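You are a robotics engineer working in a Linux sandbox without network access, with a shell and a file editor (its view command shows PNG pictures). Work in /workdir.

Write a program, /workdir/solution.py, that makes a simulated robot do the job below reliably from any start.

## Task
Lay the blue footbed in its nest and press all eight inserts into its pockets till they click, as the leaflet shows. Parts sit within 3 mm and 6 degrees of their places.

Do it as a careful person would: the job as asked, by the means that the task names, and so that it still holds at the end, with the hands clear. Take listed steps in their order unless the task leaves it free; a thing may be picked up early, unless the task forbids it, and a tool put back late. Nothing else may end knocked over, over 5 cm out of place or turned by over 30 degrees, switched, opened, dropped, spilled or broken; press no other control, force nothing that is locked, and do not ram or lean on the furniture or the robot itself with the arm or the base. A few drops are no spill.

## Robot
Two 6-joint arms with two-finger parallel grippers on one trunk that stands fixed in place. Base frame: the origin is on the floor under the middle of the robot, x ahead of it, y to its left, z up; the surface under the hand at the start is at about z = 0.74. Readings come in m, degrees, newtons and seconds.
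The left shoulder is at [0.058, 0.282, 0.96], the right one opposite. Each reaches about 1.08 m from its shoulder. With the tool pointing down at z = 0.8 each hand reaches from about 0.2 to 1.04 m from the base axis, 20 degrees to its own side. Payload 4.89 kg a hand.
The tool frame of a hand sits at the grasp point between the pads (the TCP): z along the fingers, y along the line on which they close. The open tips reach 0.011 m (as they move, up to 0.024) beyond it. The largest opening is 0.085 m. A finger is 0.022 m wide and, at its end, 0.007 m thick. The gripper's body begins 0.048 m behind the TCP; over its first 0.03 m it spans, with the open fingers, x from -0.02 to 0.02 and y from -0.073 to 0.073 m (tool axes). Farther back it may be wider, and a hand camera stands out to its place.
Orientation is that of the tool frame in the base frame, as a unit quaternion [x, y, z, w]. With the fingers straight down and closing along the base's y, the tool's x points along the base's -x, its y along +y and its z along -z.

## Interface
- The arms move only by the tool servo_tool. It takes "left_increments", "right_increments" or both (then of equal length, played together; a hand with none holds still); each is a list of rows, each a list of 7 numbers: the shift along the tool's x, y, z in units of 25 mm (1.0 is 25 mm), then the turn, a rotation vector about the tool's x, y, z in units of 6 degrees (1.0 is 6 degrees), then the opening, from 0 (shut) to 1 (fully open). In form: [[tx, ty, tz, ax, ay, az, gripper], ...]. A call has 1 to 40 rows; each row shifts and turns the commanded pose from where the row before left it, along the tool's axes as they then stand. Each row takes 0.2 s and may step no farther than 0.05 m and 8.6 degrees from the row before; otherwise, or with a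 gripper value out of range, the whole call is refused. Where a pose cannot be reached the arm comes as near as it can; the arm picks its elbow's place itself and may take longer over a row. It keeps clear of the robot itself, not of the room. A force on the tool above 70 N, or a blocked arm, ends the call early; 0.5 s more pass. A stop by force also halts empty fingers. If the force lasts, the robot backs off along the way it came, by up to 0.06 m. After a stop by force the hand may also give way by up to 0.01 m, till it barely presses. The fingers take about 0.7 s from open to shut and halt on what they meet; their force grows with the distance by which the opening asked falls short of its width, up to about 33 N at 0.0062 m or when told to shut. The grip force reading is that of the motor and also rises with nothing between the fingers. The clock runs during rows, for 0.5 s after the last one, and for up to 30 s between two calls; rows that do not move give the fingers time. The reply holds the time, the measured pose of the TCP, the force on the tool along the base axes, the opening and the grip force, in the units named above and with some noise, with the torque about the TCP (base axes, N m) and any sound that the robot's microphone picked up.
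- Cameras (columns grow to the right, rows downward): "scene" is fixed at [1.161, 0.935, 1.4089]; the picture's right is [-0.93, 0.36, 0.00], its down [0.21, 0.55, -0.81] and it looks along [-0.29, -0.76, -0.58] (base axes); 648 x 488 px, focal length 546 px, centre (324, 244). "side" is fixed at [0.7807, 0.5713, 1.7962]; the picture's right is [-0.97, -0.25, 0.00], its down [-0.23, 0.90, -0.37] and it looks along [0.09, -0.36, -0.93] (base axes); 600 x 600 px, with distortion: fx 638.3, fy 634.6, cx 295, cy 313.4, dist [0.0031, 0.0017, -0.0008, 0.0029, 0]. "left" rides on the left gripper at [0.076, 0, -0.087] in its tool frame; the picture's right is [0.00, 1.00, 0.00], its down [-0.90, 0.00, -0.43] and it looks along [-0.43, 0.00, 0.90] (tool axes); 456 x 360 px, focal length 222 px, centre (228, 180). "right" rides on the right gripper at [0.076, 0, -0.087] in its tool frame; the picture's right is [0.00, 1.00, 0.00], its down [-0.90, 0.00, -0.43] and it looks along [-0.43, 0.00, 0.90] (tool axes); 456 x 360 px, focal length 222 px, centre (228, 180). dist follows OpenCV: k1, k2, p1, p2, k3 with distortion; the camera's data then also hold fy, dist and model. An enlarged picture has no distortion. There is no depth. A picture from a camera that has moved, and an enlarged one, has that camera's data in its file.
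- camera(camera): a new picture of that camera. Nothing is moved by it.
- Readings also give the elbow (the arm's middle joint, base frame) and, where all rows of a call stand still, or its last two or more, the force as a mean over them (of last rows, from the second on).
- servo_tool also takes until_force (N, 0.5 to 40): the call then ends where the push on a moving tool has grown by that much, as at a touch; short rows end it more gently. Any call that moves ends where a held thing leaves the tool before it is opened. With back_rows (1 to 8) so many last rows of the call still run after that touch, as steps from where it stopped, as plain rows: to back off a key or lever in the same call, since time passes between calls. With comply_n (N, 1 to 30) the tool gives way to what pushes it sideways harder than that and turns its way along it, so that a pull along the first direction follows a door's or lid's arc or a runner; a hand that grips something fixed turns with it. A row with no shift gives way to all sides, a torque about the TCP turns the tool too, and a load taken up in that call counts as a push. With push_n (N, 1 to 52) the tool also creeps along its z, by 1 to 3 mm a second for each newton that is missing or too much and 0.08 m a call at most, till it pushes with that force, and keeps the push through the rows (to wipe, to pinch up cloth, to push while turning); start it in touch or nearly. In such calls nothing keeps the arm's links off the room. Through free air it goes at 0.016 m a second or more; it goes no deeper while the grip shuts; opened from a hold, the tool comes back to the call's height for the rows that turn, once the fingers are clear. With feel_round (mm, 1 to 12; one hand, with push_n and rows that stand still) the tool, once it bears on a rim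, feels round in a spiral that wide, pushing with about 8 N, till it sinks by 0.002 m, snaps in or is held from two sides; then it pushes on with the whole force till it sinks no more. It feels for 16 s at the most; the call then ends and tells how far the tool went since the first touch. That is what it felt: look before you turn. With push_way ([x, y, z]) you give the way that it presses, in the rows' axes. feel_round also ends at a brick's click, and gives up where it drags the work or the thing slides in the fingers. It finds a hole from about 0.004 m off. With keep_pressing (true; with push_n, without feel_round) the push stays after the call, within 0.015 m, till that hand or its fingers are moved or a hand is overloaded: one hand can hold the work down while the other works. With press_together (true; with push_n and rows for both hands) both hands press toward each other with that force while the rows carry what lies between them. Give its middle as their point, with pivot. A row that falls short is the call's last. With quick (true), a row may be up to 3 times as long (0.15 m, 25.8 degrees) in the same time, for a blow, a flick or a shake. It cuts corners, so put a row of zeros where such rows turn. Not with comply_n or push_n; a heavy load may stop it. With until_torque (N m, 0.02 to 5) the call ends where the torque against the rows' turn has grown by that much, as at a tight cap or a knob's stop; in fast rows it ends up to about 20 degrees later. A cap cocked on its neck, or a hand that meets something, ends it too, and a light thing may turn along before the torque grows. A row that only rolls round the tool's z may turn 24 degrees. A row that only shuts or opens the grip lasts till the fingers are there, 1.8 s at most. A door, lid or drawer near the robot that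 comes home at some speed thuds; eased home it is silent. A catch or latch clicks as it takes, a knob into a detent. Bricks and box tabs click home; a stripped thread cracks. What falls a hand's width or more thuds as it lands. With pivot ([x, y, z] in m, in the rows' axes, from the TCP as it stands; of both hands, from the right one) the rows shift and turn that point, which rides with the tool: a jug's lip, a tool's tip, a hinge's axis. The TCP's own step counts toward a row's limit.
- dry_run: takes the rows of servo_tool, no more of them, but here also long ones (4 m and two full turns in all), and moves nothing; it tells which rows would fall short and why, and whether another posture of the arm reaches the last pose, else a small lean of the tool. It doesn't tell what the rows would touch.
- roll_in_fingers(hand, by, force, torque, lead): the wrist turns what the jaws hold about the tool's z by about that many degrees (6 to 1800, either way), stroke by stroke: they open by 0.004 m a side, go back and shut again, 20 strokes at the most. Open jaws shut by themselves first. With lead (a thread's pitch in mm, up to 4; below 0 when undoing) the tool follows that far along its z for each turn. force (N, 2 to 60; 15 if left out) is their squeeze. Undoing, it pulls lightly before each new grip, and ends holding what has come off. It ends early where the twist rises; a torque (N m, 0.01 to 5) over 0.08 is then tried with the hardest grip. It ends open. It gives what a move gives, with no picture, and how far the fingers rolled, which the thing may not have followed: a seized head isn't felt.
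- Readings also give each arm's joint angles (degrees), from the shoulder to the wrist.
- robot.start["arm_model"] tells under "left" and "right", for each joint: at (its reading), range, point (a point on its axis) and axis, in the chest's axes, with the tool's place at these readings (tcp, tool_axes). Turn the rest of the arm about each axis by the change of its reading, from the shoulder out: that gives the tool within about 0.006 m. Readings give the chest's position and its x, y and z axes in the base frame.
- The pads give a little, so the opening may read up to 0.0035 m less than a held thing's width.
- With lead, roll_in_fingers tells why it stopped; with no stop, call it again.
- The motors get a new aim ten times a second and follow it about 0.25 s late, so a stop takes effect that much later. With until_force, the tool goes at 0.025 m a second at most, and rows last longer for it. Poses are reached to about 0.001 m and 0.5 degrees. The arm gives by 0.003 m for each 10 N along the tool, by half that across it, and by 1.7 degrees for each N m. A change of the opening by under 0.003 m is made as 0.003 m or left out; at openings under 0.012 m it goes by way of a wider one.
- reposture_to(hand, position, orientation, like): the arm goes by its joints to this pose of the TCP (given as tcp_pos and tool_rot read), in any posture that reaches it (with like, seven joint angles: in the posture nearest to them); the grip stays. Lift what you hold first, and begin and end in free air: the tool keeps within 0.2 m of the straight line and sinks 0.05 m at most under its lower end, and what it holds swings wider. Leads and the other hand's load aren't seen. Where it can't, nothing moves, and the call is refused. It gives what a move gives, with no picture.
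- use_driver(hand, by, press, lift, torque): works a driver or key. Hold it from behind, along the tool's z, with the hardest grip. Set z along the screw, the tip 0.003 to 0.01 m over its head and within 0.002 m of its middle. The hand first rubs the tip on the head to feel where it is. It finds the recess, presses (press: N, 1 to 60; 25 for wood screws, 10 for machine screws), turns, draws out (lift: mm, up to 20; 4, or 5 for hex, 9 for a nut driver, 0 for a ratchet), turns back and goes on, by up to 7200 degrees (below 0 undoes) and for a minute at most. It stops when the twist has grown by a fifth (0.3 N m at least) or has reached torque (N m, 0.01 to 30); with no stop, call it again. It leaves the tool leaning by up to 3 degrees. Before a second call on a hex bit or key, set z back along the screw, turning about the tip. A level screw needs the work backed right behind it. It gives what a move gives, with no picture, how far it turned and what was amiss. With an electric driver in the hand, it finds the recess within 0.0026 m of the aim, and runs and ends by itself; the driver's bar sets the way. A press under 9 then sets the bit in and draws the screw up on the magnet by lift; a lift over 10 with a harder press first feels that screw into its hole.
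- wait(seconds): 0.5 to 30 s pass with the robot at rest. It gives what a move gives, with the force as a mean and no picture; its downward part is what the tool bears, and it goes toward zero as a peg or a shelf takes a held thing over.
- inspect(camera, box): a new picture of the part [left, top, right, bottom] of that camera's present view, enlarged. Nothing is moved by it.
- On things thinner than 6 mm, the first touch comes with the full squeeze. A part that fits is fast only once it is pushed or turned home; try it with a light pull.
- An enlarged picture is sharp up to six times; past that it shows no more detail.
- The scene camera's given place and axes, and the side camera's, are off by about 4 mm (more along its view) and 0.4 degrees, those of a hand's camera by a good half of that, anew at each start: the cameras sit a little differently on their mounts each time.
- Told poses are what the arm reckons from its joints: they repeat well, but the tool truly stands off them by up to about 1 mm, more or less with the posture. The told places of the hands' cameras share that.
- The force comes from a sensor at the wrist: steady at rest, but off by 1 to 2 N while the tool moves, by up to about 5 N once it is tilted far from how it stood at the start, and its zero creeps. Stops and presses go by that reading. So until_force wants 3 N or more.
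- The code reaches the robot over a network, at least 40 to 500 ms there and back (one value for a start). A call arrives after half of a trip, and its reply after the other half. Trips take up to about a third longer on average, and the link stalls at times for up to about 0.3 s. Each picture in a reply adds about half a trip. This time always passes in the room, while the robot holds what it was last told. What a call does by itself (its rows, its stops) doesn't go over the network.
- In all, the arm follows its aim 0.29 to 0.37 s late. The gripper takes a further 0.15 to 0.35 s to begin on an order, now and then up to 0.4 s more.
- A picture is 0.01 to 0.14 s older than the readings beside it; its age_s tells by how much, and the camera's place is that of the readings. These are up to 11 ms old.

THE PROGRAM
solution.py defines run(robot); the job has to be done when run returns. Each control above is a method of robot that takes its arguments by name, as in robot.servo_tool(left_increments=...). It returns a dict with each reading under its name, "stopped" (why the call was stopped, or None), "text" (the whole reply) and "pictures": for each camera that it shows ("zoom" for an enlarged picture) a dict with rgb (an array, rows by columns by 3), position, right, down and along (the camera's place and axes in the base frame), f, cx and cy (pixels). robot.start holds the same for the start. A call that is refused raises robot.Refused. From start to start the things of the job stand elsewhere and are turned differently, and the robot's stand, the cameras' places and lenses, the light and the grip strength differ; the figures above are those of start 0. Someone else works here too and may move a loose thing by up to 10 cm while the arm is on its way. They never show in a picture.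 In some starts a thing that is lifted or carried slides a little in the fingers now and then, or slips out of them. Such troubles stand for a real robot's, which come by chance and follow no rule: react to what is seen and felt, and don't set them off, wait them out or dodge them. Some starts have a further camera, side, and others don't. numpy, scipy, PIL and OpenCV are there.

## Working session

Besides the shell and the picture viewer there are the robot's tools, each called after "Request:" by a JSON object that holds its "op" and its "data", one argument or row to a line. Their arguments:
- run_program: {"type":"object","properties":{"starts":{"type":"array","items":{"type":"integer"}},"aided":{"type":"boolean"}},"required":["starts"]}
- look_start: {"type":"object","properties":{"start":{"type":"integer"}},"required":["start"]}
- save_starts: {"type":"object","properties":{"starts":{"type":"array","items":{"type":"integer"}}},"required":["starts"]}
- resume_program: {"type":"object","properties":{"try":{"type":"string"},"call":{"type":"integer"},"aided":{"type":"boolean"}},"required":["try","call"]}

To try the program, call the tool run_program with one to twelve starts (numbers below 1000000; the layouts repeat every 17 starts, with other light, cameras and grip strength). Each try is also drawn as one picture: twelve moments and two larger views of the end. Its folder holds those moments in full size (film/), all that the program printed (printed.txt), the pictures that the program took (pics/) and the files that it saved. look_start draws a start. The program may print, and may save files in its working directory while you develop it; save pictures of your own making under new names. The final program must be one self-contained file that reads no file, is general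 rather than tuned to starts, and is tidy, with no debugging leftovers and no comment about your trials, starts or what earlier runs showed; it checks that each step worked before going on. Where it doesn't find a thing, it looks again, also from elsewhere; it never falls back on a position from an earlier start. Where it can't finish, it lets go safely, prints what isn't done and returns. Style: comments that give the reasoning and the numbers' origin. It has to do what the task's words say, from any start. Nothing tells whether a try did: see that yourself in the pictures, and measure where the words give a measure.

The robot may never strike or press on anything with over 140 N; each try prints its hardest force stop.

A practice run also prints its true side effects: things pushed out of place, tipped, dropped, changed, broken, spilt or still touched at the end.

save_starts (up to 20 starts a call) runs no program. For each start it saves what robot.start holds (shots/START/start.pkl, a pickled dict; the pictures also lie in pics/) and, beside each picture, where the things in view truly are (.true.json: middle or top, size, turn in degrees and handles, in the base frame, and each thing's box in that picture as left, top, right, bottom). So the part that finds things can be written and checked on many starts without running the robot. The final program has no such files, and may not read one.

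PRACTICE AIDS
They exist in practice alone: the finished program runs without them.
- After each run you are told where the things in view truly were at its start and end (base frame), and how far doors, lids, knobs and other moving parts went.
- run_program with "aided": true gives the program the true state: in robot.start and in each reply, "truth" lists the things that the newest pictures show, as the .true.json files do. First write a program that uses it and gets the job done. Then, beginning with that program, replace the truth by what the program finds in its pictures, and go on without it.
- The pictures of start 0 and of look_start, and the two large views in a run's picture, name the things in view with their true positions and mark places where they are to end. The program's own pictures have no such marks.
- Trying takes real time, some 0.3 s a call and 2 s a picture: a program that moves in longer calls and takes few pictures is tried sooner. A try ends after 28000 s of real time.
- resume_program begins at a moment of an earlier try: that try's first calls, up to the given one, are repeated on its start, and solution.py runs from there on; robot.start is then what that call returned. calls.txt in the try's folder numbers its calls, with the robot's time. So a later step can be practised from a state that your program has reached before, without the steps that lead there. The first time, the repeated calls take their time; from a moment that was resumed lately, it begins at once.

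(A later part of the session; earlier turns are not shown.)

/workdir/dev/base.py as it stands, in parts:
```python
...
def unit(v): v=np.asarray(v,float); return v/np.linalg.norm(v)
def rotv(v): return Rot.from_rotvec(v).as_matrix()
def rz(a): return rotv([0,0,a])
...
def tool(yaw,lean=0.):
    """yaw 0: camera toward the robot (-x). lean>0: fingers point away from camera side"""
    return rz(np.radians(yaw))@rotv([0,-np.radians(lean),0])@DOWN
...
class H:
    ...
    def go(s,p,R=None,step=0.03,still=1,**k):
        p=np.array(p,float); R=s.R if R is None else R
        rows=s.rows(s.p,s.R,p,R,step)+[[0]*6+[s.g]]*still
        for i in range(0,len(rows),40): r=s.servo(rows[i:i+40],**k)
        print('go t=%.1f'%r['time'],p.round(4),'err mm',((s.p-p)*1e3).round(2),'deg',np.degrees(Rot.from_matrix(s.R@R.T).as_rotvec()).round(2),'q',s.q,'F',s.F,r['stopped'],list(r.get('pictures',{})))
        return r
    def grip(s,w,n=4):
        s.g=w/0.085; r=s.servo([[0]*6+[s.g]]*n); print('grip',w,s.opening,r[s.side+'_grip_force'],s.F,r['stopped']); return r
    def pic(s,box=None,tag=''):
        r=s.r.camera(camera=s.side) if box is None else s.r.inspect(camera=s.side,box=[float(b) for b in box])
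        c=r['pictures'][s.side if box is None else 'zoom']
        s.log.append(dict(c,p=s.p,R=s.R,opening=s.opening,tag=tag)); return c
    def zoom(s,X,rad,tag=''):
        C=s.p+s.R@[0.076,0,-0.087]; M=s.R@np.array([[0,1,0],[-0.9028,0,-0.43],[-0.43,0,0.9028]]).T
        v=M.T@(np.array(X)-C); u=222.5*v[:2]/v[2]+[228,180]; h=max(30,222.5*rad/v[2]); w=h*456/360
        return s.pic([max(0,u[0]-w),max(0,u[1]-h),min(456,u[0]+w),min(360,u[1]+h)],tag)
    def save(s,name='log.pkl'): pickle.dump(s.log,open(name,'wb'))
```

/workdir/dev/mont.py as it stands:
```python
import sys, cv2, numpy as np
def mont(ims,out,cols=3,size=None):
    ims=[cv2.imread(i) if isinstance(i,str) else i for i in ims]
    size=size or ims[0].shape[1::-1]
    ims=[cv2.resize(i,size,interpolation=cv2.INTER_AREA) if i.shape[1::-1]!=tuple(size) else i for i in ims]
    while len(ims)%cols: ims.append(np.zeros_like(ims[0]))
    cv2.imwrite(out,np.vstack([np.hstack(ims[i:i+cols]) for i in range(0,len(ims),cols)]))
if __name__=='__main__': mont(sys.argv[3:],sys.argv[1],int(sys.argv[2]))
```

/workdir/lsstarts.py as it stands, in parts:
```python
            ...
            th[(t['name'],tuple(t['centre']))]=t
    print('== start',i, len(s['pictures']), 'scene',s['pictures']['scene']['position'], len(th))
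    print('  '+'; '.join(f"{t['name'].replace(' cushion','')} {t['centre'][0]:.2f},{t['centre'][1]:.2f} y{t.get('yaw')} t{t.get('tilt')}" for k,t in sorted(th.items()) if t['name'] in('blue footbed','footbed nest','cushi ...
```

```bash
cd /workdir; cat runs/004_start0/printed.txt | cut -c1-130
```

```text
go t=3.1 [ 0.45 -0.45  1.05] err mm [-0.3 -0.5 -0.3] deg [0.11 0.   0.  ] q [-24.6, -16.0, 0.0, 117.3, 101.3, 89.9, -24.6] F [0.2 
go t=6.4 [0.85 0.25 0.85] err mm [-0.3  0.1 -0.8] deg [-0.11  0.   -0.11] q [2.6, 50.8, 0.0, 59.7, 110.6, 89.9, 2.5] F [-0.1  0.  
still [-0.5  0.2 -0.7] [0.001, 1.0, -0.001, 0.001] [2.6, 50.7, 0.0, 59.8, 110.6, 89.9, 2.5] 7.3
still [-0.5  0.2 -0.7] [0.001, 1.0, -0.001, 0.001] [2.6, 50.7, 0.0, 59.8, 110.6, 89.9, 2.5] 8.2
still [-0.5  0.2 -0.7] [0.001, 1.0, -0.001, 0.001] [2.6, 50.7, 0.0, 59.8, 110.6, 89.9, 2.5] 9.0
still [-0.5  0.2 -0.7] [0.001, 1.0, -0.001, 0.001] [2.6, 50.7, 0.0, 59.8, 110.6, 89.9, 2.5] 9.9
wait [-0.5  0.2 -0.7] [0.001, 1.0, -0.001, 0.001] [2.6, 50.7, 0.0, 59.8, 110.6, 89.9, 2.5] 11.0
wait [-0.5  0.2 -0.7] [0.001, 1.0, -0.001, 0.001] [2.6, 50.7, 0.0, 59.8, 110.6, 89.9, 2.5] 12.0
wait [-0.5  0.2 -0.7] [0.001, 1.0, -0.001, 0.001] [2.6, 50.7, 0.0, 59.8, 110.6, 89.9, 2.5] 13.1
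x+0.2 [ 0.6  0.7 -0.8] [0.001, 1.0, -0.001, 0.0] [2.5, 50.9, 0.0, 59.5, 110.5, 89.9, 2.4] 13.9
x+0.2 [ 0.5  0.5 -0.6] [0.001, 1.0, -0.001, 0.001] [2.5, 50.9, 0.0, 59.6, 110.5, 89.9, 2.5] 14.8
x+0.2 [ 0.5  0.5 -0.6] [0.001, 1.0, -0.001, 0.001] [2.5, 50.9, 0.0, 59.6, 110.5, 89.9, 2.4] 15.7
x+0.2 [ 0.5  0.5 -0.6] [0.001, 1.0, -0.001, 0.001] [2.5, 50.9, 0.0, 59.6, 110.5, 89.9, 2.5] 16.6
x+0.2 [ 0.5  0.5 -0.6] [0.001, 1.0, -0.001, 0.001] [2.5, 50.9, 0.0, 59.6, 110.5, 89.9, 2.4] 17.5
x+0.2 [ 1.1  0.1 -0.8] [0.001, 1.0, -0.001, 0.0] [2.6, 51.0, 0.0, 59.3, 110.4, 89.9, 2.5] 18.4
x-0.2 [ 1.2  0.2 -0.6] [0.001, 1.0, -0.001, 0.001] [2.6, 51.0, 0.0, 59.3, 110.4, 89.9, 2.5] 19.2
x-0.2 [ 1.2  0.2 -0.7] [0.001, 1.0, -0.001, 0.001] [2.6, 51.0, 0.0, 59.3, 110.4, 89.9, 2.5] 20.1
x-0.2 [ 0.4  0.7 -0.5] [0.001, 1.0, -0.001, 0.001] [2.5, 50.8, 0.0, 59.6, 110.5, 89.9, 2.4] 21.0
x-0.2 [ 0.3  0.6 -0.4] [0.001, 1.0, -0.001, 0.001] [2.5, 50.8, 0.0, 59.6, 110.5, 89.9, 2.4] 21.9
x-0.2 [ 0.3  0.6 -0.5] [0.001, 1.0, -0.001, 0.001] [2.5, 50.8, 0.0, 59.6, 110.5, 89.9, 2.4] 22.8
x-0.2 [ 0.3  0.6 -0.5] [0.001, 1.0, -0.001, 0.001] [2.5, 50.8, 0.0, 59.6, 110.5, 89.9, 2.4] 23.6
y+0.2 [ 0.3  0.6 -0.4] [0.001, 1.0, -0.001, 0.001] [2.5, 50.8, 0.0, 59.6, 110.5, 89.9, 2.4] 24.5
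y+0.2 [ 0.3  0.6 -0.5] [0.001, 1.0, -0.001, 0.001] [2.5, 50.8, 0.0, 59.6, 110.5, 89.9, 2.4] 25.4
y+0.2 [ 0.3  0.6 -0.5] [0.001, 1.0, -0.001, 0.001] [2.5, 50.8, 0.0, 59.6, 110.5, 89.9, 2.4] 26.3
y+0.2 [ 0.3  0.6 -0.5] [0.001, 1.0, -0.001, 0.001] [2.5, 50.8, 0.0, 59.6, 110.5, 89.9, 2.4] 27.2
y+0.2 [ 0.   1.6 -0.6] [0.001, 1.0, -0.001, 0.001] [2.5, 50.7, 0.0, 59.8, 110.6, 89.9, 2.4] 28.0
y+0.2 [ 0.   1.4 -0.8] [0.001, 1.0, -0.001, 0.001] [2.5, 50.7, 0.0, 59.8, 110.6, 89.9, 2.4] 28.9
y-0.2 [ 0.   1.4 -0.7] [0.001, 1.0, -0.001, 0.001] [2.5, 50.7, 0.0, 59.8, 110.6, 89.9, 2.4] 29.8
y-0.2 [ 0.   1.4 -0.7] [0.001, 1.0, -0.001, 0.001] [2.5, 50.7, 0.0, 59.8, 110.6, 89.9, 2.4] 30.7
y-0.2 [ 0.   1.4 -0.7] [0.001, 1.0, -0.001, 0.001] [2.5, 50.7, 0.0, 59.8, 110.6, 89.9, 2.4] 31.6
y-0.2 [-0.6  0.5 -0.6] [0.001, 1.0, -0.001, 0.0] [2.5, 50.7, 0.0, 59.9, 110.6, 89.9, 2.4] 32.5
y-0.2 [-0.6  0.4 -0.5] [0.001, 1.0, -0.001, 0.001] [2.5, 50.7, 0.0, 59.9, 110.6, 89.9, 2.4] 33.3
y-0.2 [-0.6  0.4 -0.5] [0.001, 1.0, -0.001, 0.001] [2.5, 50.7, 0.0, 59.9, 110.6, 89.9, 2.4] 34.2
z-0.5 [-0.6  0.4 -0.5] [0.001, 1.0, -0.001, 0.001] [2.5, 50.7, 0.0, 59.9, 110.6, 89.9, 2.4] 35.1
z-0.5 [ 0.5  0.2 -1.6] [0.001, 1.0, -0.001, 0.0] [2.6, 50.9, 0.0, 59.6, 110.6, 89.9, 2.5] 36.0
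z-0.5 [ 0.5  0.3 -1.5] [0.001, 1.0, -0.001, 0.001] [2.6, 50.9, 0.0, 59.6, 110.6, 89.9, 2.5] 36.9
z-0.5 [ 0.4  0.4 -2.6] [0.001, 1.0, -0.001, 0.001] [2.6, 51.0, 0.0, 59.7, 110.7, 89.9, 2.5] 37.7
z-0.5 [ 0.4  0.4 -2.6] [0.001, 1.0, -0.001, 0.001] [2.6, 51.0, 0.0, 59.7, 110.7, 89.9, 2.5] 38.6
z-0.5 [ 0.6  0.  -3.6] [0.001, 1.0, -0.001, 0.001] [2.6, 51.0, 0.0, 59.7, 110.8, 89.9, 2.5] 39.5
z+1 still [ 0.5  0.  -2.6] [0.001, 1.0, -0.001, 0.001] [2.6, 51.0, 0.0, 59.7, 110.7, 89.9, 2.5] 41.4
z+1 still [-0.5  0.7 -1.7] [0.001, 1.0, -0.001, 0.001] [2.5, 50.8, 0.0, 59.9, 110.7, 89.9, 2.4] 43.3
z+1 still [-0.3  0.4 -0.4] [0.001, 1.0, -0.001, 0.001] [2.5, 50.7, 0.0, 59.8, 110.6, 89.9, 2.4] 45.1
x+1 still [ 0.4 -0.1 -0.4] [0.001, 1.0, -0.001, 0.001] [2.6, 50.9, 0.0, 59.6, 110.5, 89.9, 2.5] 47.0
x+1 still [ 1.7  0.8 -0.6] [0.001, 1.0, -0.001, 0.001] [2.5, 51.0, 0.0, 59.2, 110.3, 89.9, 2.4] 48.9
x+1 still [ 2.8  0.1 -0.7] [0.001, 1.0, -0.001, 0.001] [2.5, 51.2, 0.0, 58.9, 110.2, 89.9, 2.5] 50.8
x-1 still [ 1.8  0.8 -0.7] [0.001, 1.0, -0.001, 0.001] [2.5, 51.0, 0.0, 59.2, 110.3, 89.9, 2.4] 52.7
x-1 still [ 1.8  0.8 -0.7] [0.001, 1.0, -0.001, 0.001] [2.5, 51.0, 0.0, 59.2, 110.3, 89.9, 2.4] 54.5
x-1 still [ 0.5  0.2 -0.6] [0.001, 1.0, -0.001, 0.001] [2.6, 50.9, 0.0, 59.6, 110.5, 89.9, 2.5] 56.4
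z+50 [ 0.   0.1 49.2] [0.001, 1.0, -0.001, 0.001] [2.6, 48.4, 0.0, 56.6, 105.0, 89.9, 2.5] 57.5
z-50 [ 0.2  0.1 -0.2] [0.001, 1.0, -0.001, 0.001] [2.6, 50.8, 0.0, 59.6, 110.5, 89.9, 2.5] 58.7
wait [ 0.1  0.1 -0.3] [0.001, 1.0, -0.001, 0.001] [2.6, 50.8, 0.0, 59.7, 110.5, 89.9, 2.5] 59.7
z+50 [-0.1  0.2 49.8] [0.001, 1.0, -0.001, 0.001] [2.6, 48.3, 0.0, 56.6, 105.0, 89.9, 2.5] 60.8
z-50 [ 0.3  0.  -0.1] [0.001, 1.0, -0.001, 0.0] [2.6, 50.9, 0.0, 59.5, 110.4, 89.9, 2.5] 61.9
wait [ 0.2  0.1 -0.2] [0.001, 1.0, -0.001, 0.001] [2.6, 50.8, 0.0, 59.6, 110.5, 89.9, 2.5] 62.9
z+50 [ 0.3  0.1 49.9] [0.001, 1.0, -0.001, 0.001] [2.6, 48.4, 0.0, 56.4, 104.9, 89.9, 2.5] 64.0
z-50 [-0.2  0.3 -0.1] [0.001, 1.0, -0.001, 0.001] [2.6, 50.8, 0.0, 59.7, 110.5, 89.9, 2.5] 65.1
wait [-0.3  0.3 -0.4] [0.001, 1.0, -0.001, 0.001] [2.6, 50.8, 0.0, 59.8, 110.6, 89.9, 2.5] 66.2
rz .3 [-0.3  0.3 -0.5] [0.001, 1.0, -0.001, 0.001] [2.6, 50.8, 0.0, 59.8, 110.6, 89.9, 2.5] 67.0
rz .3 [-0.3  0.2 -0.5] [0.005, 1.0, -0.001, 0.001] [2.6, 50.8, 0.0, 59.8, 110.6, 89.9, 2.0] 67.9
rz .3 [-0.3  0.3 -0.5] [0.005, 1.0, -0.001, 0.001] [2.6, 50.8, 0.0, 59.8, 110.6, 89.9, 2.0] 68.8
rz .3 [-0.3  0.2 -0.5] [0.01, 1.0, -0.001, 0.001] [2.6, 50.8, 0.0, 59.8, 110.6, 89.9, 1.5] 69.7
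grip 0.07 0.0706 0.1 [ 0.  -0.1  0.3] None
71.0
grip 0.05 0.0503 0.1 [ 0.2 -0.1  0.2] None
72.5
grip 0.048 0.0472 0.0 [ 0.1 -0.2  0.1] None
74.0
grip 0.046 0.0472 0.1 [ 0.2 -0.1  0.2] None
74.8
grip 0.03 0.0304 0.0 [ 0.3 -0.1  0. ] None
76.1
grip 0.02 0.0203 0.2 [0.1 0.  0.3] None
77.4
grip 0.012 0.0125 0.1 [-0.1  0.1  0.1] None
78.7
grip 0.01 0.0094 0.2 [0.1 0.  0.1] None
80.2
grip 0.005 0.0047 0.2 [ 0.2 -0.3  0.3] None
81.9
grip 0.0 0.0 26.6 [0.1 0.1 0.2] None
83.0
```

```bash
cd /workdir; cat >> dev/base.py <<'E'
def ik(p,R,side='left'):
    sg=1 if side=='left' else -1
    b=np.array([0.06,0.42*sg,0.96]); z=R[:,2]; d=np.array(p)-0.242*z-b
    phi=np.arctan2(d[1],d[0])+sg*np.arcsin(0.1341/np.hypot(d[0],d[1]))
    u=np.array([np.cos(phi),np.sin(phi),0]); n=np.array([-u[1],u[0],0])
    a=-unit(np.cross(n,z)); P=d-0.1*a; r,h=P@u,P[2]; L=np.hypot(r,h)
    c=(L*L-0.425**2-0.392**2)/(2*0.425*0.392)
    q6=np.arctan2(R[:,1]@-a,R[:,0]@-a)
    return L,np.degrees([-sg*phi,np.arccos(np.clip(c,-1,1)),q6])
E
python3 - <<'E'
import sys; sys.path.insert(0,'dev')
from base import *
s=pickle.load(open('shots/0/start.pkl','rb'))
for sd in ('left','right'):
    m=s['arm_model'][sd]; P=np.array(m['point']); A=np.array(m['axis']); n=A[1]
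    print([(x-P[0])@n for x in P],(m['tcp']-P[0])@n)
    f=lambda x:x-(x@n)*n
    print(np.linalg.norm(f(P[3]-P[1])),np.linalg.norm(f(P[4]-P[3])),(P[6]-P[4])@A[5],(m['tcp']-P[5])@np.array(m['tool_axes'])[2])
    print(ik(s[sd+'_tcp_pos'],Rot.from_quat(s[sd+'_tool_rot']).as_matrix(),sd),s[sd+'_joint angles'])
print(ik([.95,.42,.9],tool(0,25)),ik([.66,.043,.8],tool(-48)),ik([.75,-.048,.8],tool(-40)))
E
```

```text
[np.float64(0.0), np.float64(-0.13801280000000002), np.float64(-0.13801280000000002), np.float64(-0.006959289999999996), np.float64(-0.007030569999999977), np.float64(-0.13394308), np.float64(-0.13414152)] -0.13433869999999995
0.4250192219045395 0.39199869249672425 0.09998926999999994 0.24200282
(np.float64(0.47226532288071316), array([  0.78548026, 109.5054762 ,   0.67100329])) [0.8, 1.4, 0.0, 109.5, 110.9, 89.9, 0.7]
[np.float64(0.0), np.float64(0.13799673999999998), np.float64(0.13799673999999998), np.float64(0.006966949999999962), np.float64(0.006967729999999964), np.float64(0.13394792999999997), np.float64(0.13404124999999997)] 0.13404124999999997
0.4250445231516613 0.3920100636455544 -0.10000341000000001 0.24201112000000002
(np.float64(0.5562776599568088), array([ 16.08861632,  94.27607468, -16.08861632])) [16.1, 7.7, 0.0, 94.3, 102.0, 90.0, 16.1]
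(np.float64(0.6953735231692905), array([-9.80158604, 63.3880744 , -8.89868874])) (np.float64(0.601422448204293), array([ 21.23387276,  85.27963177, -26.76612724])) (np.float64(0.7275218290554756), array([ 24.89177617,  54.1806802 , -15.10822383]))
```

```bash
cd /workdir; cat > dev/e3.py <<'E'
PARTS={'ring':[0.7,0.003,0.752],'rib':[0.731,0.082,0.752],'green':[0.826,-0.107,0.752],'yellow':[0.812,0.013,0.752],'purple':[0.751,-0.048,0.752],'pink':[0.863,-0.038,0.752],'plug':[0.815,0.09,0.746]}
def run(robot):
    h=H(robot); r=H(robot,'right')
    r.go([0.4,-0.5,1.05])
    h.go([0.75,0.1,0.9],tool(0))
    for yaw in (-150,-70,10,90):
        R=tool(yaw)
        h.go([0.72,0.05,0.85],tool(yaw+30 if yaw<-100 else yaw-30))
        for k,X in PARTS.items():
            X=np.array(X)
            for off in (0.035,0.02,0,0.05,-0.02,0.07):
                p=X-R[:,0]*off+[0,0,0.07]
                if ik(p,R)[0]<0.81 and (p-[1.133,0.012,0])@unit([-1,1,0])>0.13: break
            else: continue
            h.go(p,R); h.zoom(X,0.033 if k!='plug' else 0.02,k)
    h.go([0.8,0.2,0.9],tool(0))
    N=np.array([0.911,0.235,0.752]); ax=np.array([np.cos(np.radians(100)),np.sin(np.radians(100)),0])
    for yaw,p in ((10,[0.90,0.235,0.85]),(-80,[0.88,0.2,0.87]),(-170,[0.85,0.235,0.85]),(-80,[0.88,0.2,0.87]),(10,[0.90,0.235,0.93]),(100,[0.89,0.28,0.87])):
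        h.go(p,tool(yaw)); h.pic(tag='nest')
        for s in (-0.1,0,0.1): h.zoom(N+s*ax,0.065,'nest')
    h.go([0.85,0.4,0.95],tool(0))
    B=np.array([1.124,0.406,0.762]); ax=np.array([np.cos(np.radians(-48)),np.sin(np.radians(-48)),0])
    for p,R in (([1.03,0.42,0.86],tool(0,30)),([0.96,0.45,0.9],tool(140,0)@rotv([0,0,0])),):
        if ik(p,R)[0]>0.81: continue
        h.go(p,R); h.pic(tag='bed')
        for s in (-0.1,-0.03,0.04,0.1): h.zoom(B+s*ax,0.05,'bed')
    h.go([0.85,0.4,0.95],tool(0))
    for w in (0.085,0.05,0.02,0.0):
        h.grip(w,1); h.pic(tag='fing'); h.zoom(h.p+h.R@[0,0,0.01],0.04,'fing')
    h.save()
E
cat dev/base.py dev/e3.py > solution.py
```

```text
(no output)
```

Request:
{"op": "run_program", "data": {
  "starts": [0]
}}

```text
start 0: the program ran to its end; ended at 105 s after 109 calls; force stops 0; side effects: none; picture: runs/005_start0/film.png
truly, at the start (base frame, m): footbed nest middle [0.911, 0.235, 0.751], turned 100.0 degrees; blue footbed middle [1.124, 0.406, 0.76], turned -48.0 degrees; heel ring middle [0.7, 0.003, 0.752], turned -135.0 degrees; arch rib middle [0.731, 0.082, 0.752], turned 52.0 degrees; arch rib middle [0.658, 0.043, 0.752], turned -138.0 degrees; green ball cushion middle [0.826, -0.107, 0.752], turned -70.0 degrees; yellow ball cushion middle [0.812, 0.013, 0.752], turned -141.0 degrees; purple toe cushion middle [0.751, -0.048, 0.752], turned -130.0 degrees; pink toe cushion middle [0.863, -0.038, 0.752], turned -144.0 degrees; heel plug middle [0.815, 0.09, 0.746], turned 1.0 degrees; yellow cloth middle [0.656, -0.202, 0.756], its own corners [[0.622, -0.174, 0.759], [0.561, -0.271, 0.741], [0.658, -0.136, 0.751], [0.731, -0.177, 0.745]], 23% lying open; cushion board middle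 [0.766, -0.002, 0.744], turned -135.0 degrees
truly, at the end (base frame, m): footbed nest middle [0.911, 0.235, 0.751], turned 100.0 degrees; blue footbed middle [1.124, 0.406, 0.76], turned -48.0 degrees; heel ring middle [0.7, 0.003, 0.752], turned -135.0 degrees; arch rib middle [0.731, 0.082, 0.752], turned 52.0 degrees; arch rib middle [0.658, 0.043, 0.752], turned -138.0 degrees; green ball cushion middle [0.826, -0.107, 0.752], turned -70.0 degrees; yellow ball cushion middle [0.812, 0.013, 0.752], turned -141.0 degrees; purple toe cushion middle [0.751, -0.048, 0.752], turned -130.0 degrees; pink toe cushion middle [0.863, -0.038, 0.752], turned -144.0 degrees; heel plug middle [0.815, 0.09, 0.746], turned 1.0 degrees; footbed board middle [1.124, 0.406, 0.748], turned -138.0 degrees
.731 0.117 0.822] err mm [0.1 0.5 0.8] deg [ 0.    0.16 -0.32] q [13.8, 43.1, 0.0, 78.5, 121.6, 90.0, 103.5] F [-0.5 -0.6  0.1] None []
go t=58.2 [ 0.826 -0.072  0.822] err mm [ 0.4  0.2 -0.2] deg [-0.08 -0.24  0.16] q [24.2, 73.7, 0.0, 18.7, 92.6, 90.1, 114.4] F [-0.2  0.1 -0.2] None []
go t=60.1 [0.812 0.048 0.822] err mm [0.5 0.4 0.8] deg [ 0.41 -0.24  0.16] q [17.2, 57.2, 0.0, 51.5, 108.7, 90.4, 107.3] F [ 0.2 -0.2 -0.2] None []
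go t=61.8 [ 0.751 -0.013  0.822] err mm [-0.1  0.3  0.3] deg [0.   0.16 0.08] q [22.6, 53.5, 0.0, 58.8, 112.3, 89.9, 112.7] F [ 0.5  0.  -0.1] None []
go t=63.6 [ 0.863 -0.003  0.822] err mm [-0.1  0.4 -0.7] deg [0.   0.16 0.08] q [19.3, 72.9, 0.0, 20.2, 93.0, 89.9, 109.4] F [0. 0. 0.] None []
go t=65.6 [0.815 0.125 0.816] err mm [-0.3 -0.8 -0.3] deg [-0.24 -0.08  0.16] q [11.8, 53.1, 0.0, 60.7, 113.9, 89.8, 102.0] F [ 0.1 -0.3  0.4] None []
go t=69.1 [0.8 0.2 0.9] err mm [ 0.5 -0.2  0.2] deg [-0.34 -0.23 -0.11] q [6.5, 43.0, 0.0, 66.3, 109.5, 89.8, 6.4] F [-0.1 -0.3 -0.1] None []
go t=70.8 [0.9   0.235 0.85 ] err mm [ 0.3 -0.1 -0.3] deg [ 0.46  0.04 -0.24] q [3.6, 59.8, 0.0, 42.3, 102.0, 90.5, 13.4] F [ 0.1 -0.3  0. ] None []
go t=74.6 [0.88 0.2  0.87] err mm [-0.2  0.4  0.7] deg [ 0.01 -0.16 -0.02] q [5.9, 56.4, 0.0, 45.8, 102.4, 90.0, -74.0] F [-0.1  0.   0.1] None []
go t=78.4 [0.85  0.235 0.85 ] err mm [ 0.  -0.6 -0.5] deg [-0.22 -0.13  0.1 ] q [3.7, 51.3, 0.0, 58.8, 110.2, 89.9, -166.2] F [ 0.1 -0.1  0.4] None []
go t=82.2 [0.88 0.2  0.87] err mm [0.2 0.2 0.5] deg [ 0.13  0.34 -0.02] q [6.0, 56.9, 0.0, 44.7, 101.3, 90.1, -74.0] F [0. 0. 0.] None []
go t=86.0 [0.9   0.235 0.93 ] err mm [-0.4 -0.1 -0.1] deg [-0.23 -0.02 -0.02] q [3.4, 57.2, 0.0, 35.5, 92.8, 89.8, 13.5] F [ 0.2 -0.4 -0.3] None []
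go t=89.9 [0.89 0.28 0.87] err mm [0.  0.7 0.5] deg [ 0.35 -0.29 -0.18] q [0.5, 55.2, 0.0, 48.2, 103.6, 90.3, 100.4] F [ 0.2 -0.4  0.1] None []
go t=94.1 [0.85 0.4  0.95] err mm [0.  0.2 0.2] deg [0.11 0.34 0.23] q [-8.3, 43.9, 0.0, 56.8, 100.5, 90.1, -8.1] F [ 0.4 -0.3  0. ] None []
go t=96.4 [1.03 0.42 0.86] err mm [ 0.1 -0.7  0.4] deg [-0.28 -0.13  0.16] q [-9.1, 63.7, 0.0, 45.4, 138.8, 85.4, -7.6] F [0.2 0.  0. ] None []
go t=99.1 [0.85 0.4  0.95] err mm [0.  0.6 0.1] deg [ 0.23 -0.34 -0.11] q [-8.3, 43.6, 0.0, 57.7, 101.6, 90.1, -8.4] F [ 0.1 -0.2  0.1] None []
grip 0.085 0.085 0.1 [ 0.2  0.  -0.1] None
grip 0.05 0.0503 0.1 [ 0.4  0.  -0.4] None
grip 0.02 0.0203 0.1 [ 0.2 -0.1 -0.2] None
grip 0.0 0.0 24.3 [ 0.  -0.1 -0.1] None
```

```bash
cd /workdir; python3 - <<'E'
import sys; sys.path.insert(0,'dev')
import pickle, cv2
from mont import mont
L=pickle.load(open('runs/005_start0/log.pkl','rb'))
print([(i,l['tag']) for i,l in enumerate(L)])
P=sorted([l for l in L if l['tag'] not in('nest','bed','fing')],key=lambda l:l['tag'])
mont([l['rgb'][...,::-1] for l in P],'/tmp/a.png',7,(266,210))
P=[l for l in L if l['tag'] in('bed','fing')]
mont([l['rgb'][...,::-1] for l in P],'/tmp/b.png',5,(380,300))
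E
```

```text
[(0, 'ring'), (1, 'rib'), (2, 'green'), (3, 'yellow'), (4, 'purple'), (5, 'pink'), (6, 'plug'), (7, 'ring'), (8, 'rib'), (9, 'yellow'), (10, 'purple'), (11, 'pink'), (12, 'plug'), (13, 'ring'), (14, 'rib'), (15, 'yellow'), (16, 'purple'), (17, 'pink'), (18, 'plug'), (19, 'ring'), (20, 'rib'), (21, 'green'), (22, 'yellow'), (23, 'purple'), (24, 'pink'), (25, 'plug'), (26, 'nest'), (27, 'nest'), (28, 'nest'), (29, 'nest'), (30, 'nest'), (31, 'nest'), (32, 'nest'), (33, 'nest'), (34, 'nest'), (35, 'nest'), (36, 'nest'), (37, 'nest'), (38, 'nest'), (39, 'nest'), (40, 'nest'), (41, 'nest'), (42, 'nest'), (43, 'nest'), (44, 'nest'), (45, 'nest'), (46, 'nest'), (47, 'nest'), (48, 'nest'), (49, 'nest'), (50, 'bed'), (51, 'bed'), (52, 'bed'), (53, 'bed'), (54, 'bed'), (55, 'fing'), (56, 'fing'), (57, 'fing'), (58, 'fing'), (59, 'fing'), (60, 'fing'), (61, 'fing'), (62, 'fing')]
```

View /tmp/a.png

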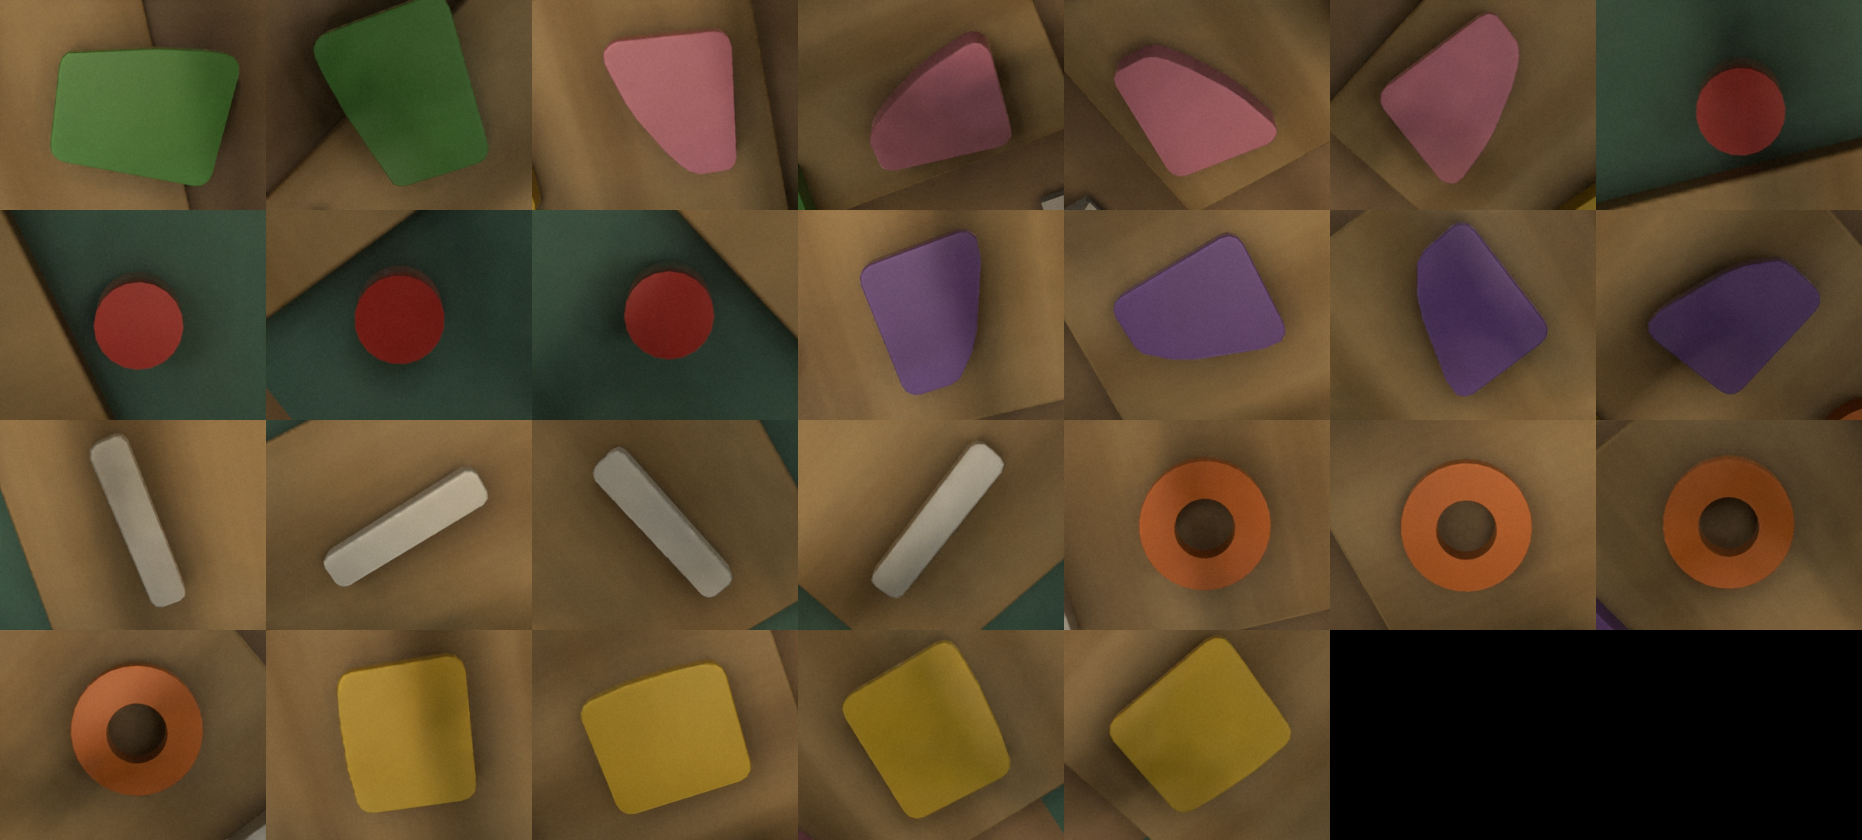

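View /tmp/b.png

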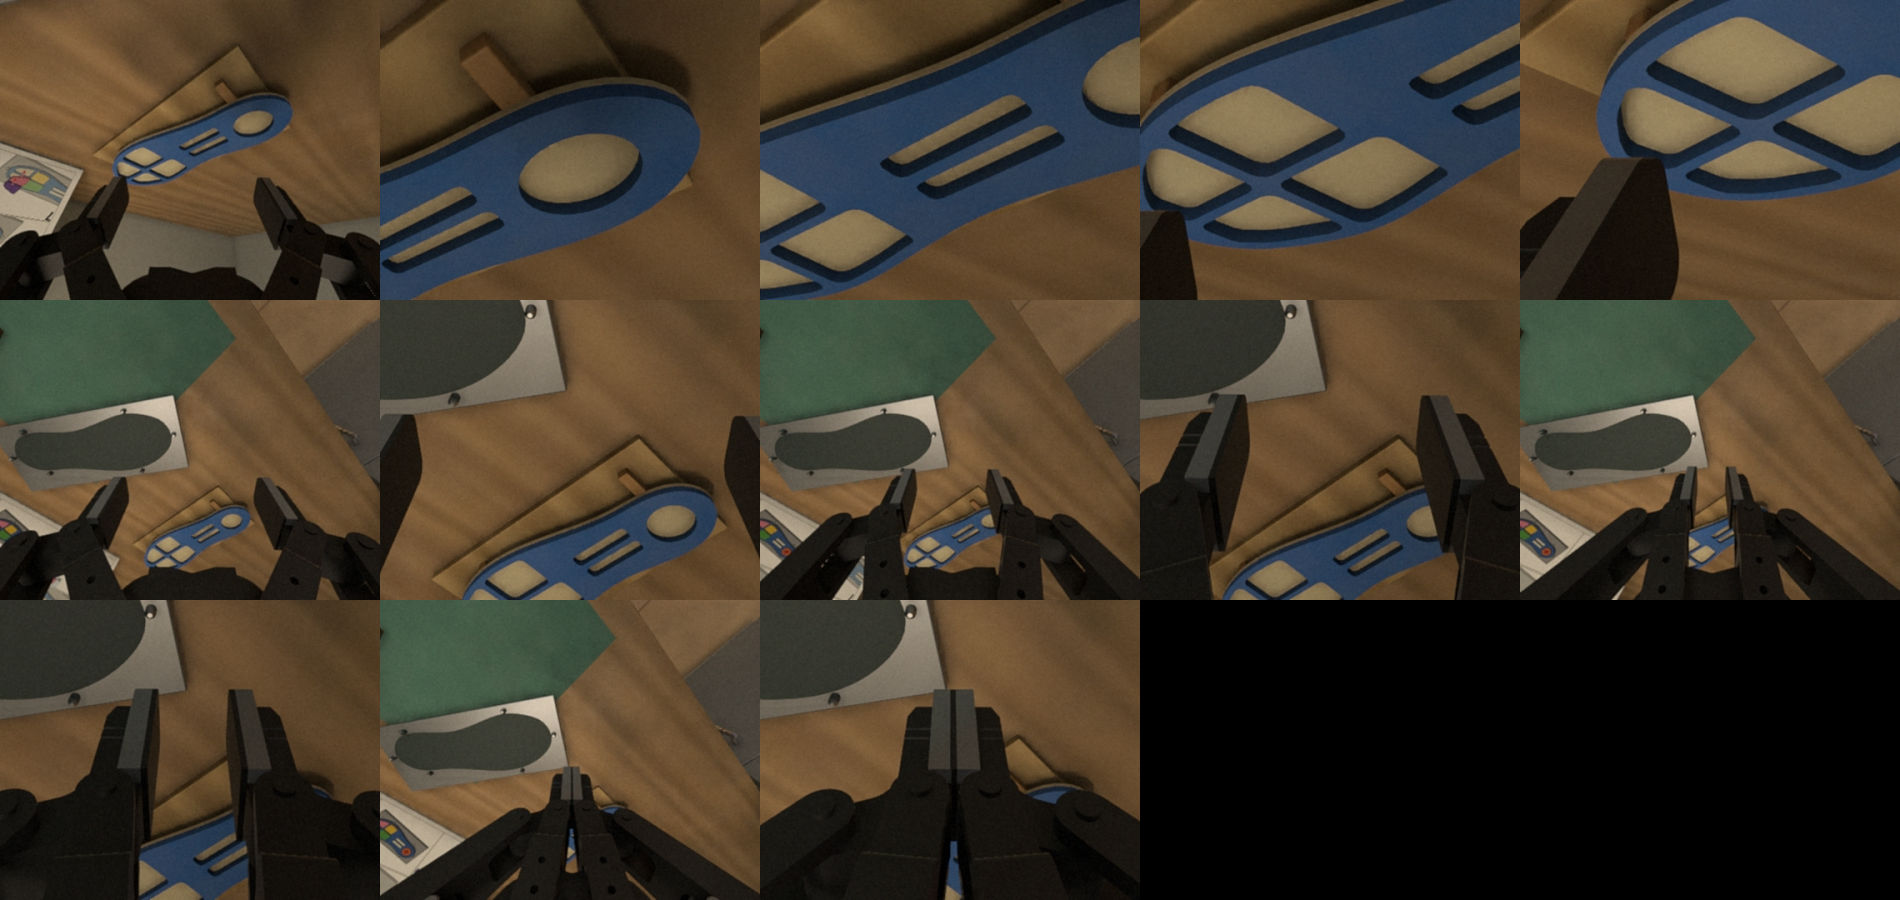

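```bash
cd /workdir; cat > dev/vis0.py <<'E'
import numpy as np, cv2, pickle
from base import *
CAM_T=np.array([0.076,0,-0.087])
class View:
    def __init__(s,l):
        s.C=np.array(l['position']); M=np.array([l['right'],l['down'],l['along']]).T
        U,_,V=np.linalg.svd(M); s.M=U@V; s.f=l['f']; s.c=np.array([l['cx'],l['cy']])-0.5
        s.rgb=l['rgb']; s.img=cv2.GaussianBlur(np.sqrt(l['rgb'].astype(np.float32)+8),(0,0),0.8); s.tag=l.get('tag'); s.l=l
        s.C0,s.M0=s.C,s.M
    def cal(s,x): s.C=s.C0+s.M0@x[:3]; s.M=s.M0@rotv(x[3:6])
    def proj(s,X): v=(X-s.C)@s.M; return s.f*v[...,:2]/v[...,2:]+s.c
    def back(s,uv,z):
        d=np.concatenate([(uv-s.c)/s.f,np.ones(uv.shape[:-1]+(1,))],-1)@s.M.T
        return s.C+d*((z-s.C[2])/d[...,2:])
def resample(P,step):
    Q=np.vstack([P,P[:1]]); d=np.r_[0,np.cumsum(np.linalg.norm(np.diff(Q,axis=0),axis=1))]
    t=np.linspace(0,d[-1],int(round(d[-1]/step)),endpoint=False)
    return np.c_[np.interp(t,d,Q[:,0]),np.interp(t,d,Q[:,1])]
def normals(P):
    t=np.roll(P,-1,0)-np.roll(P,1,0); t/=np.linalg.norm(t,axis=1)[:,None]; return np.c_[t[:,1],-t[:,0]]
def edges(v,X,T,N,r):
    """innermost sharp step along the outward normal; returns image points, normals, strength"""
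    u=v.proj(X); t=v.proj(X+1e-4*T)-u; t/=np.linalg.norm(t,axis=1)[:,None]; n=np.c_[t[:,1],-t[:,0]]
    n*=np.sign(((v.proj(X+1e-4*N)-u)*n).sum(1))[:,None]
    o=np.arange(-r-1,r+1.01,0.5)
    G=(u[:,None,None]+o[None,:,None,None]*n[:,None,None]+np.arange(-2,3)[None,None,:,None]*t[:,None,None]).astype(np.float32)
    pr=cv2.remap(v.img,G[...,0].reshape(len(u),-1),G[...,1].reshape(len(u),-1),cv2.INTER_LINEAR,borderMode=cv2.BORDER_REPLICATE).reshape(len(u),len(o),5,3).mean(2)
    g=np.linalg.norm(pr[:,4:]-pr[:,:-4],axis=2); o=o[2:-2]
    pk=(g[:,1:-1]>=g[:,:-2])&(g[:,1:-1]>g[:,2:])&(g[:,1:-1]>np.maximum(0.35,0.35*g.max(1))[:,None])
    k=pk.argmax(1)+1; i=np.arange(len(u)); a,b,c=g[i,k-1],g[i,k],g[i,k+1]
    off=o[k]+0.25*(a-c)/np.minimum(a-2*b+c,-1e-6)
    h,w=v.img.shape[:2]
    ok=pk.any(1)&(u[:,0]>r+3)&(u[:,1]>r+3)&(u[:,0]<w-r-4)&(u[:,1]<h-r-4)
    return u+off[:,None]*n,n,b*ok
E
cat > dev/init_shapes.py <<'E'
import sys; sys.path.insert(0,'dev')
from vis0 import *
from mont import mont
L=pickle.load(open('runs/005_start0/log.pkl','rb')); V=[View(l) for l in L]
TR={'ring':(0.7,0.003,.757,-135),'rib':(0.731,0.082,.757,52),'green':(0.826,-0.107,.757,-70),'yellow':(0.812,0.013,.757,-141),'purple':(0.751,-0.048,.757,-130),'pink':(0.863,-0.038,.757,-144),'plug':(0.815,0.09,.752,0),'nest':(.911,.235,.752,100),'bed':(1.124,.406,.765,-48)}
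def rect(v,tr,W,Hh,s):
    x,y=np.meshgrid(np.arange(-W,W,s),np.arange(Hh,-Hh,-s)); X=np.stack([x,y,0*x],-1)@rz(np.radians(tr[3])).T+tr[:3]
    u=v.proj(X).astype(np.float32); return cv2.remap(v.rgb,u[...,0],u[...,1],cv2.INTER_LINEAR)
if __name__=='__main__':
    ims=[rect(V[i],TR[V[i].tag],.035,.035,.0002)[...,::-1] for i in (0,1,2,3,4,5)]
    mont(ims,'/tmp/a.png',6,(300,300))
    ims=[rect(V[i],TR[V[i].tag],.17,.075,.0004)[...,::-1] for i in (26,30,34,46,50)]
    ims.append(np.max([rect(V[i],TR['bed'],.17,.075,.0004)[...,::-1] for i in (51,52,53)],0))
    mont(ims,'/tmp/b.png',2)
    cv2.imwrite('/tmp/c.png',np.vstack([cv2.resize(cv2.imread('/tmp/a.png'),(1700,283)),cv2.imread('/tmp/b.png')[:,:1700]]))
E
python3 dev/init_shapes.py
```

```text
(no output)
```

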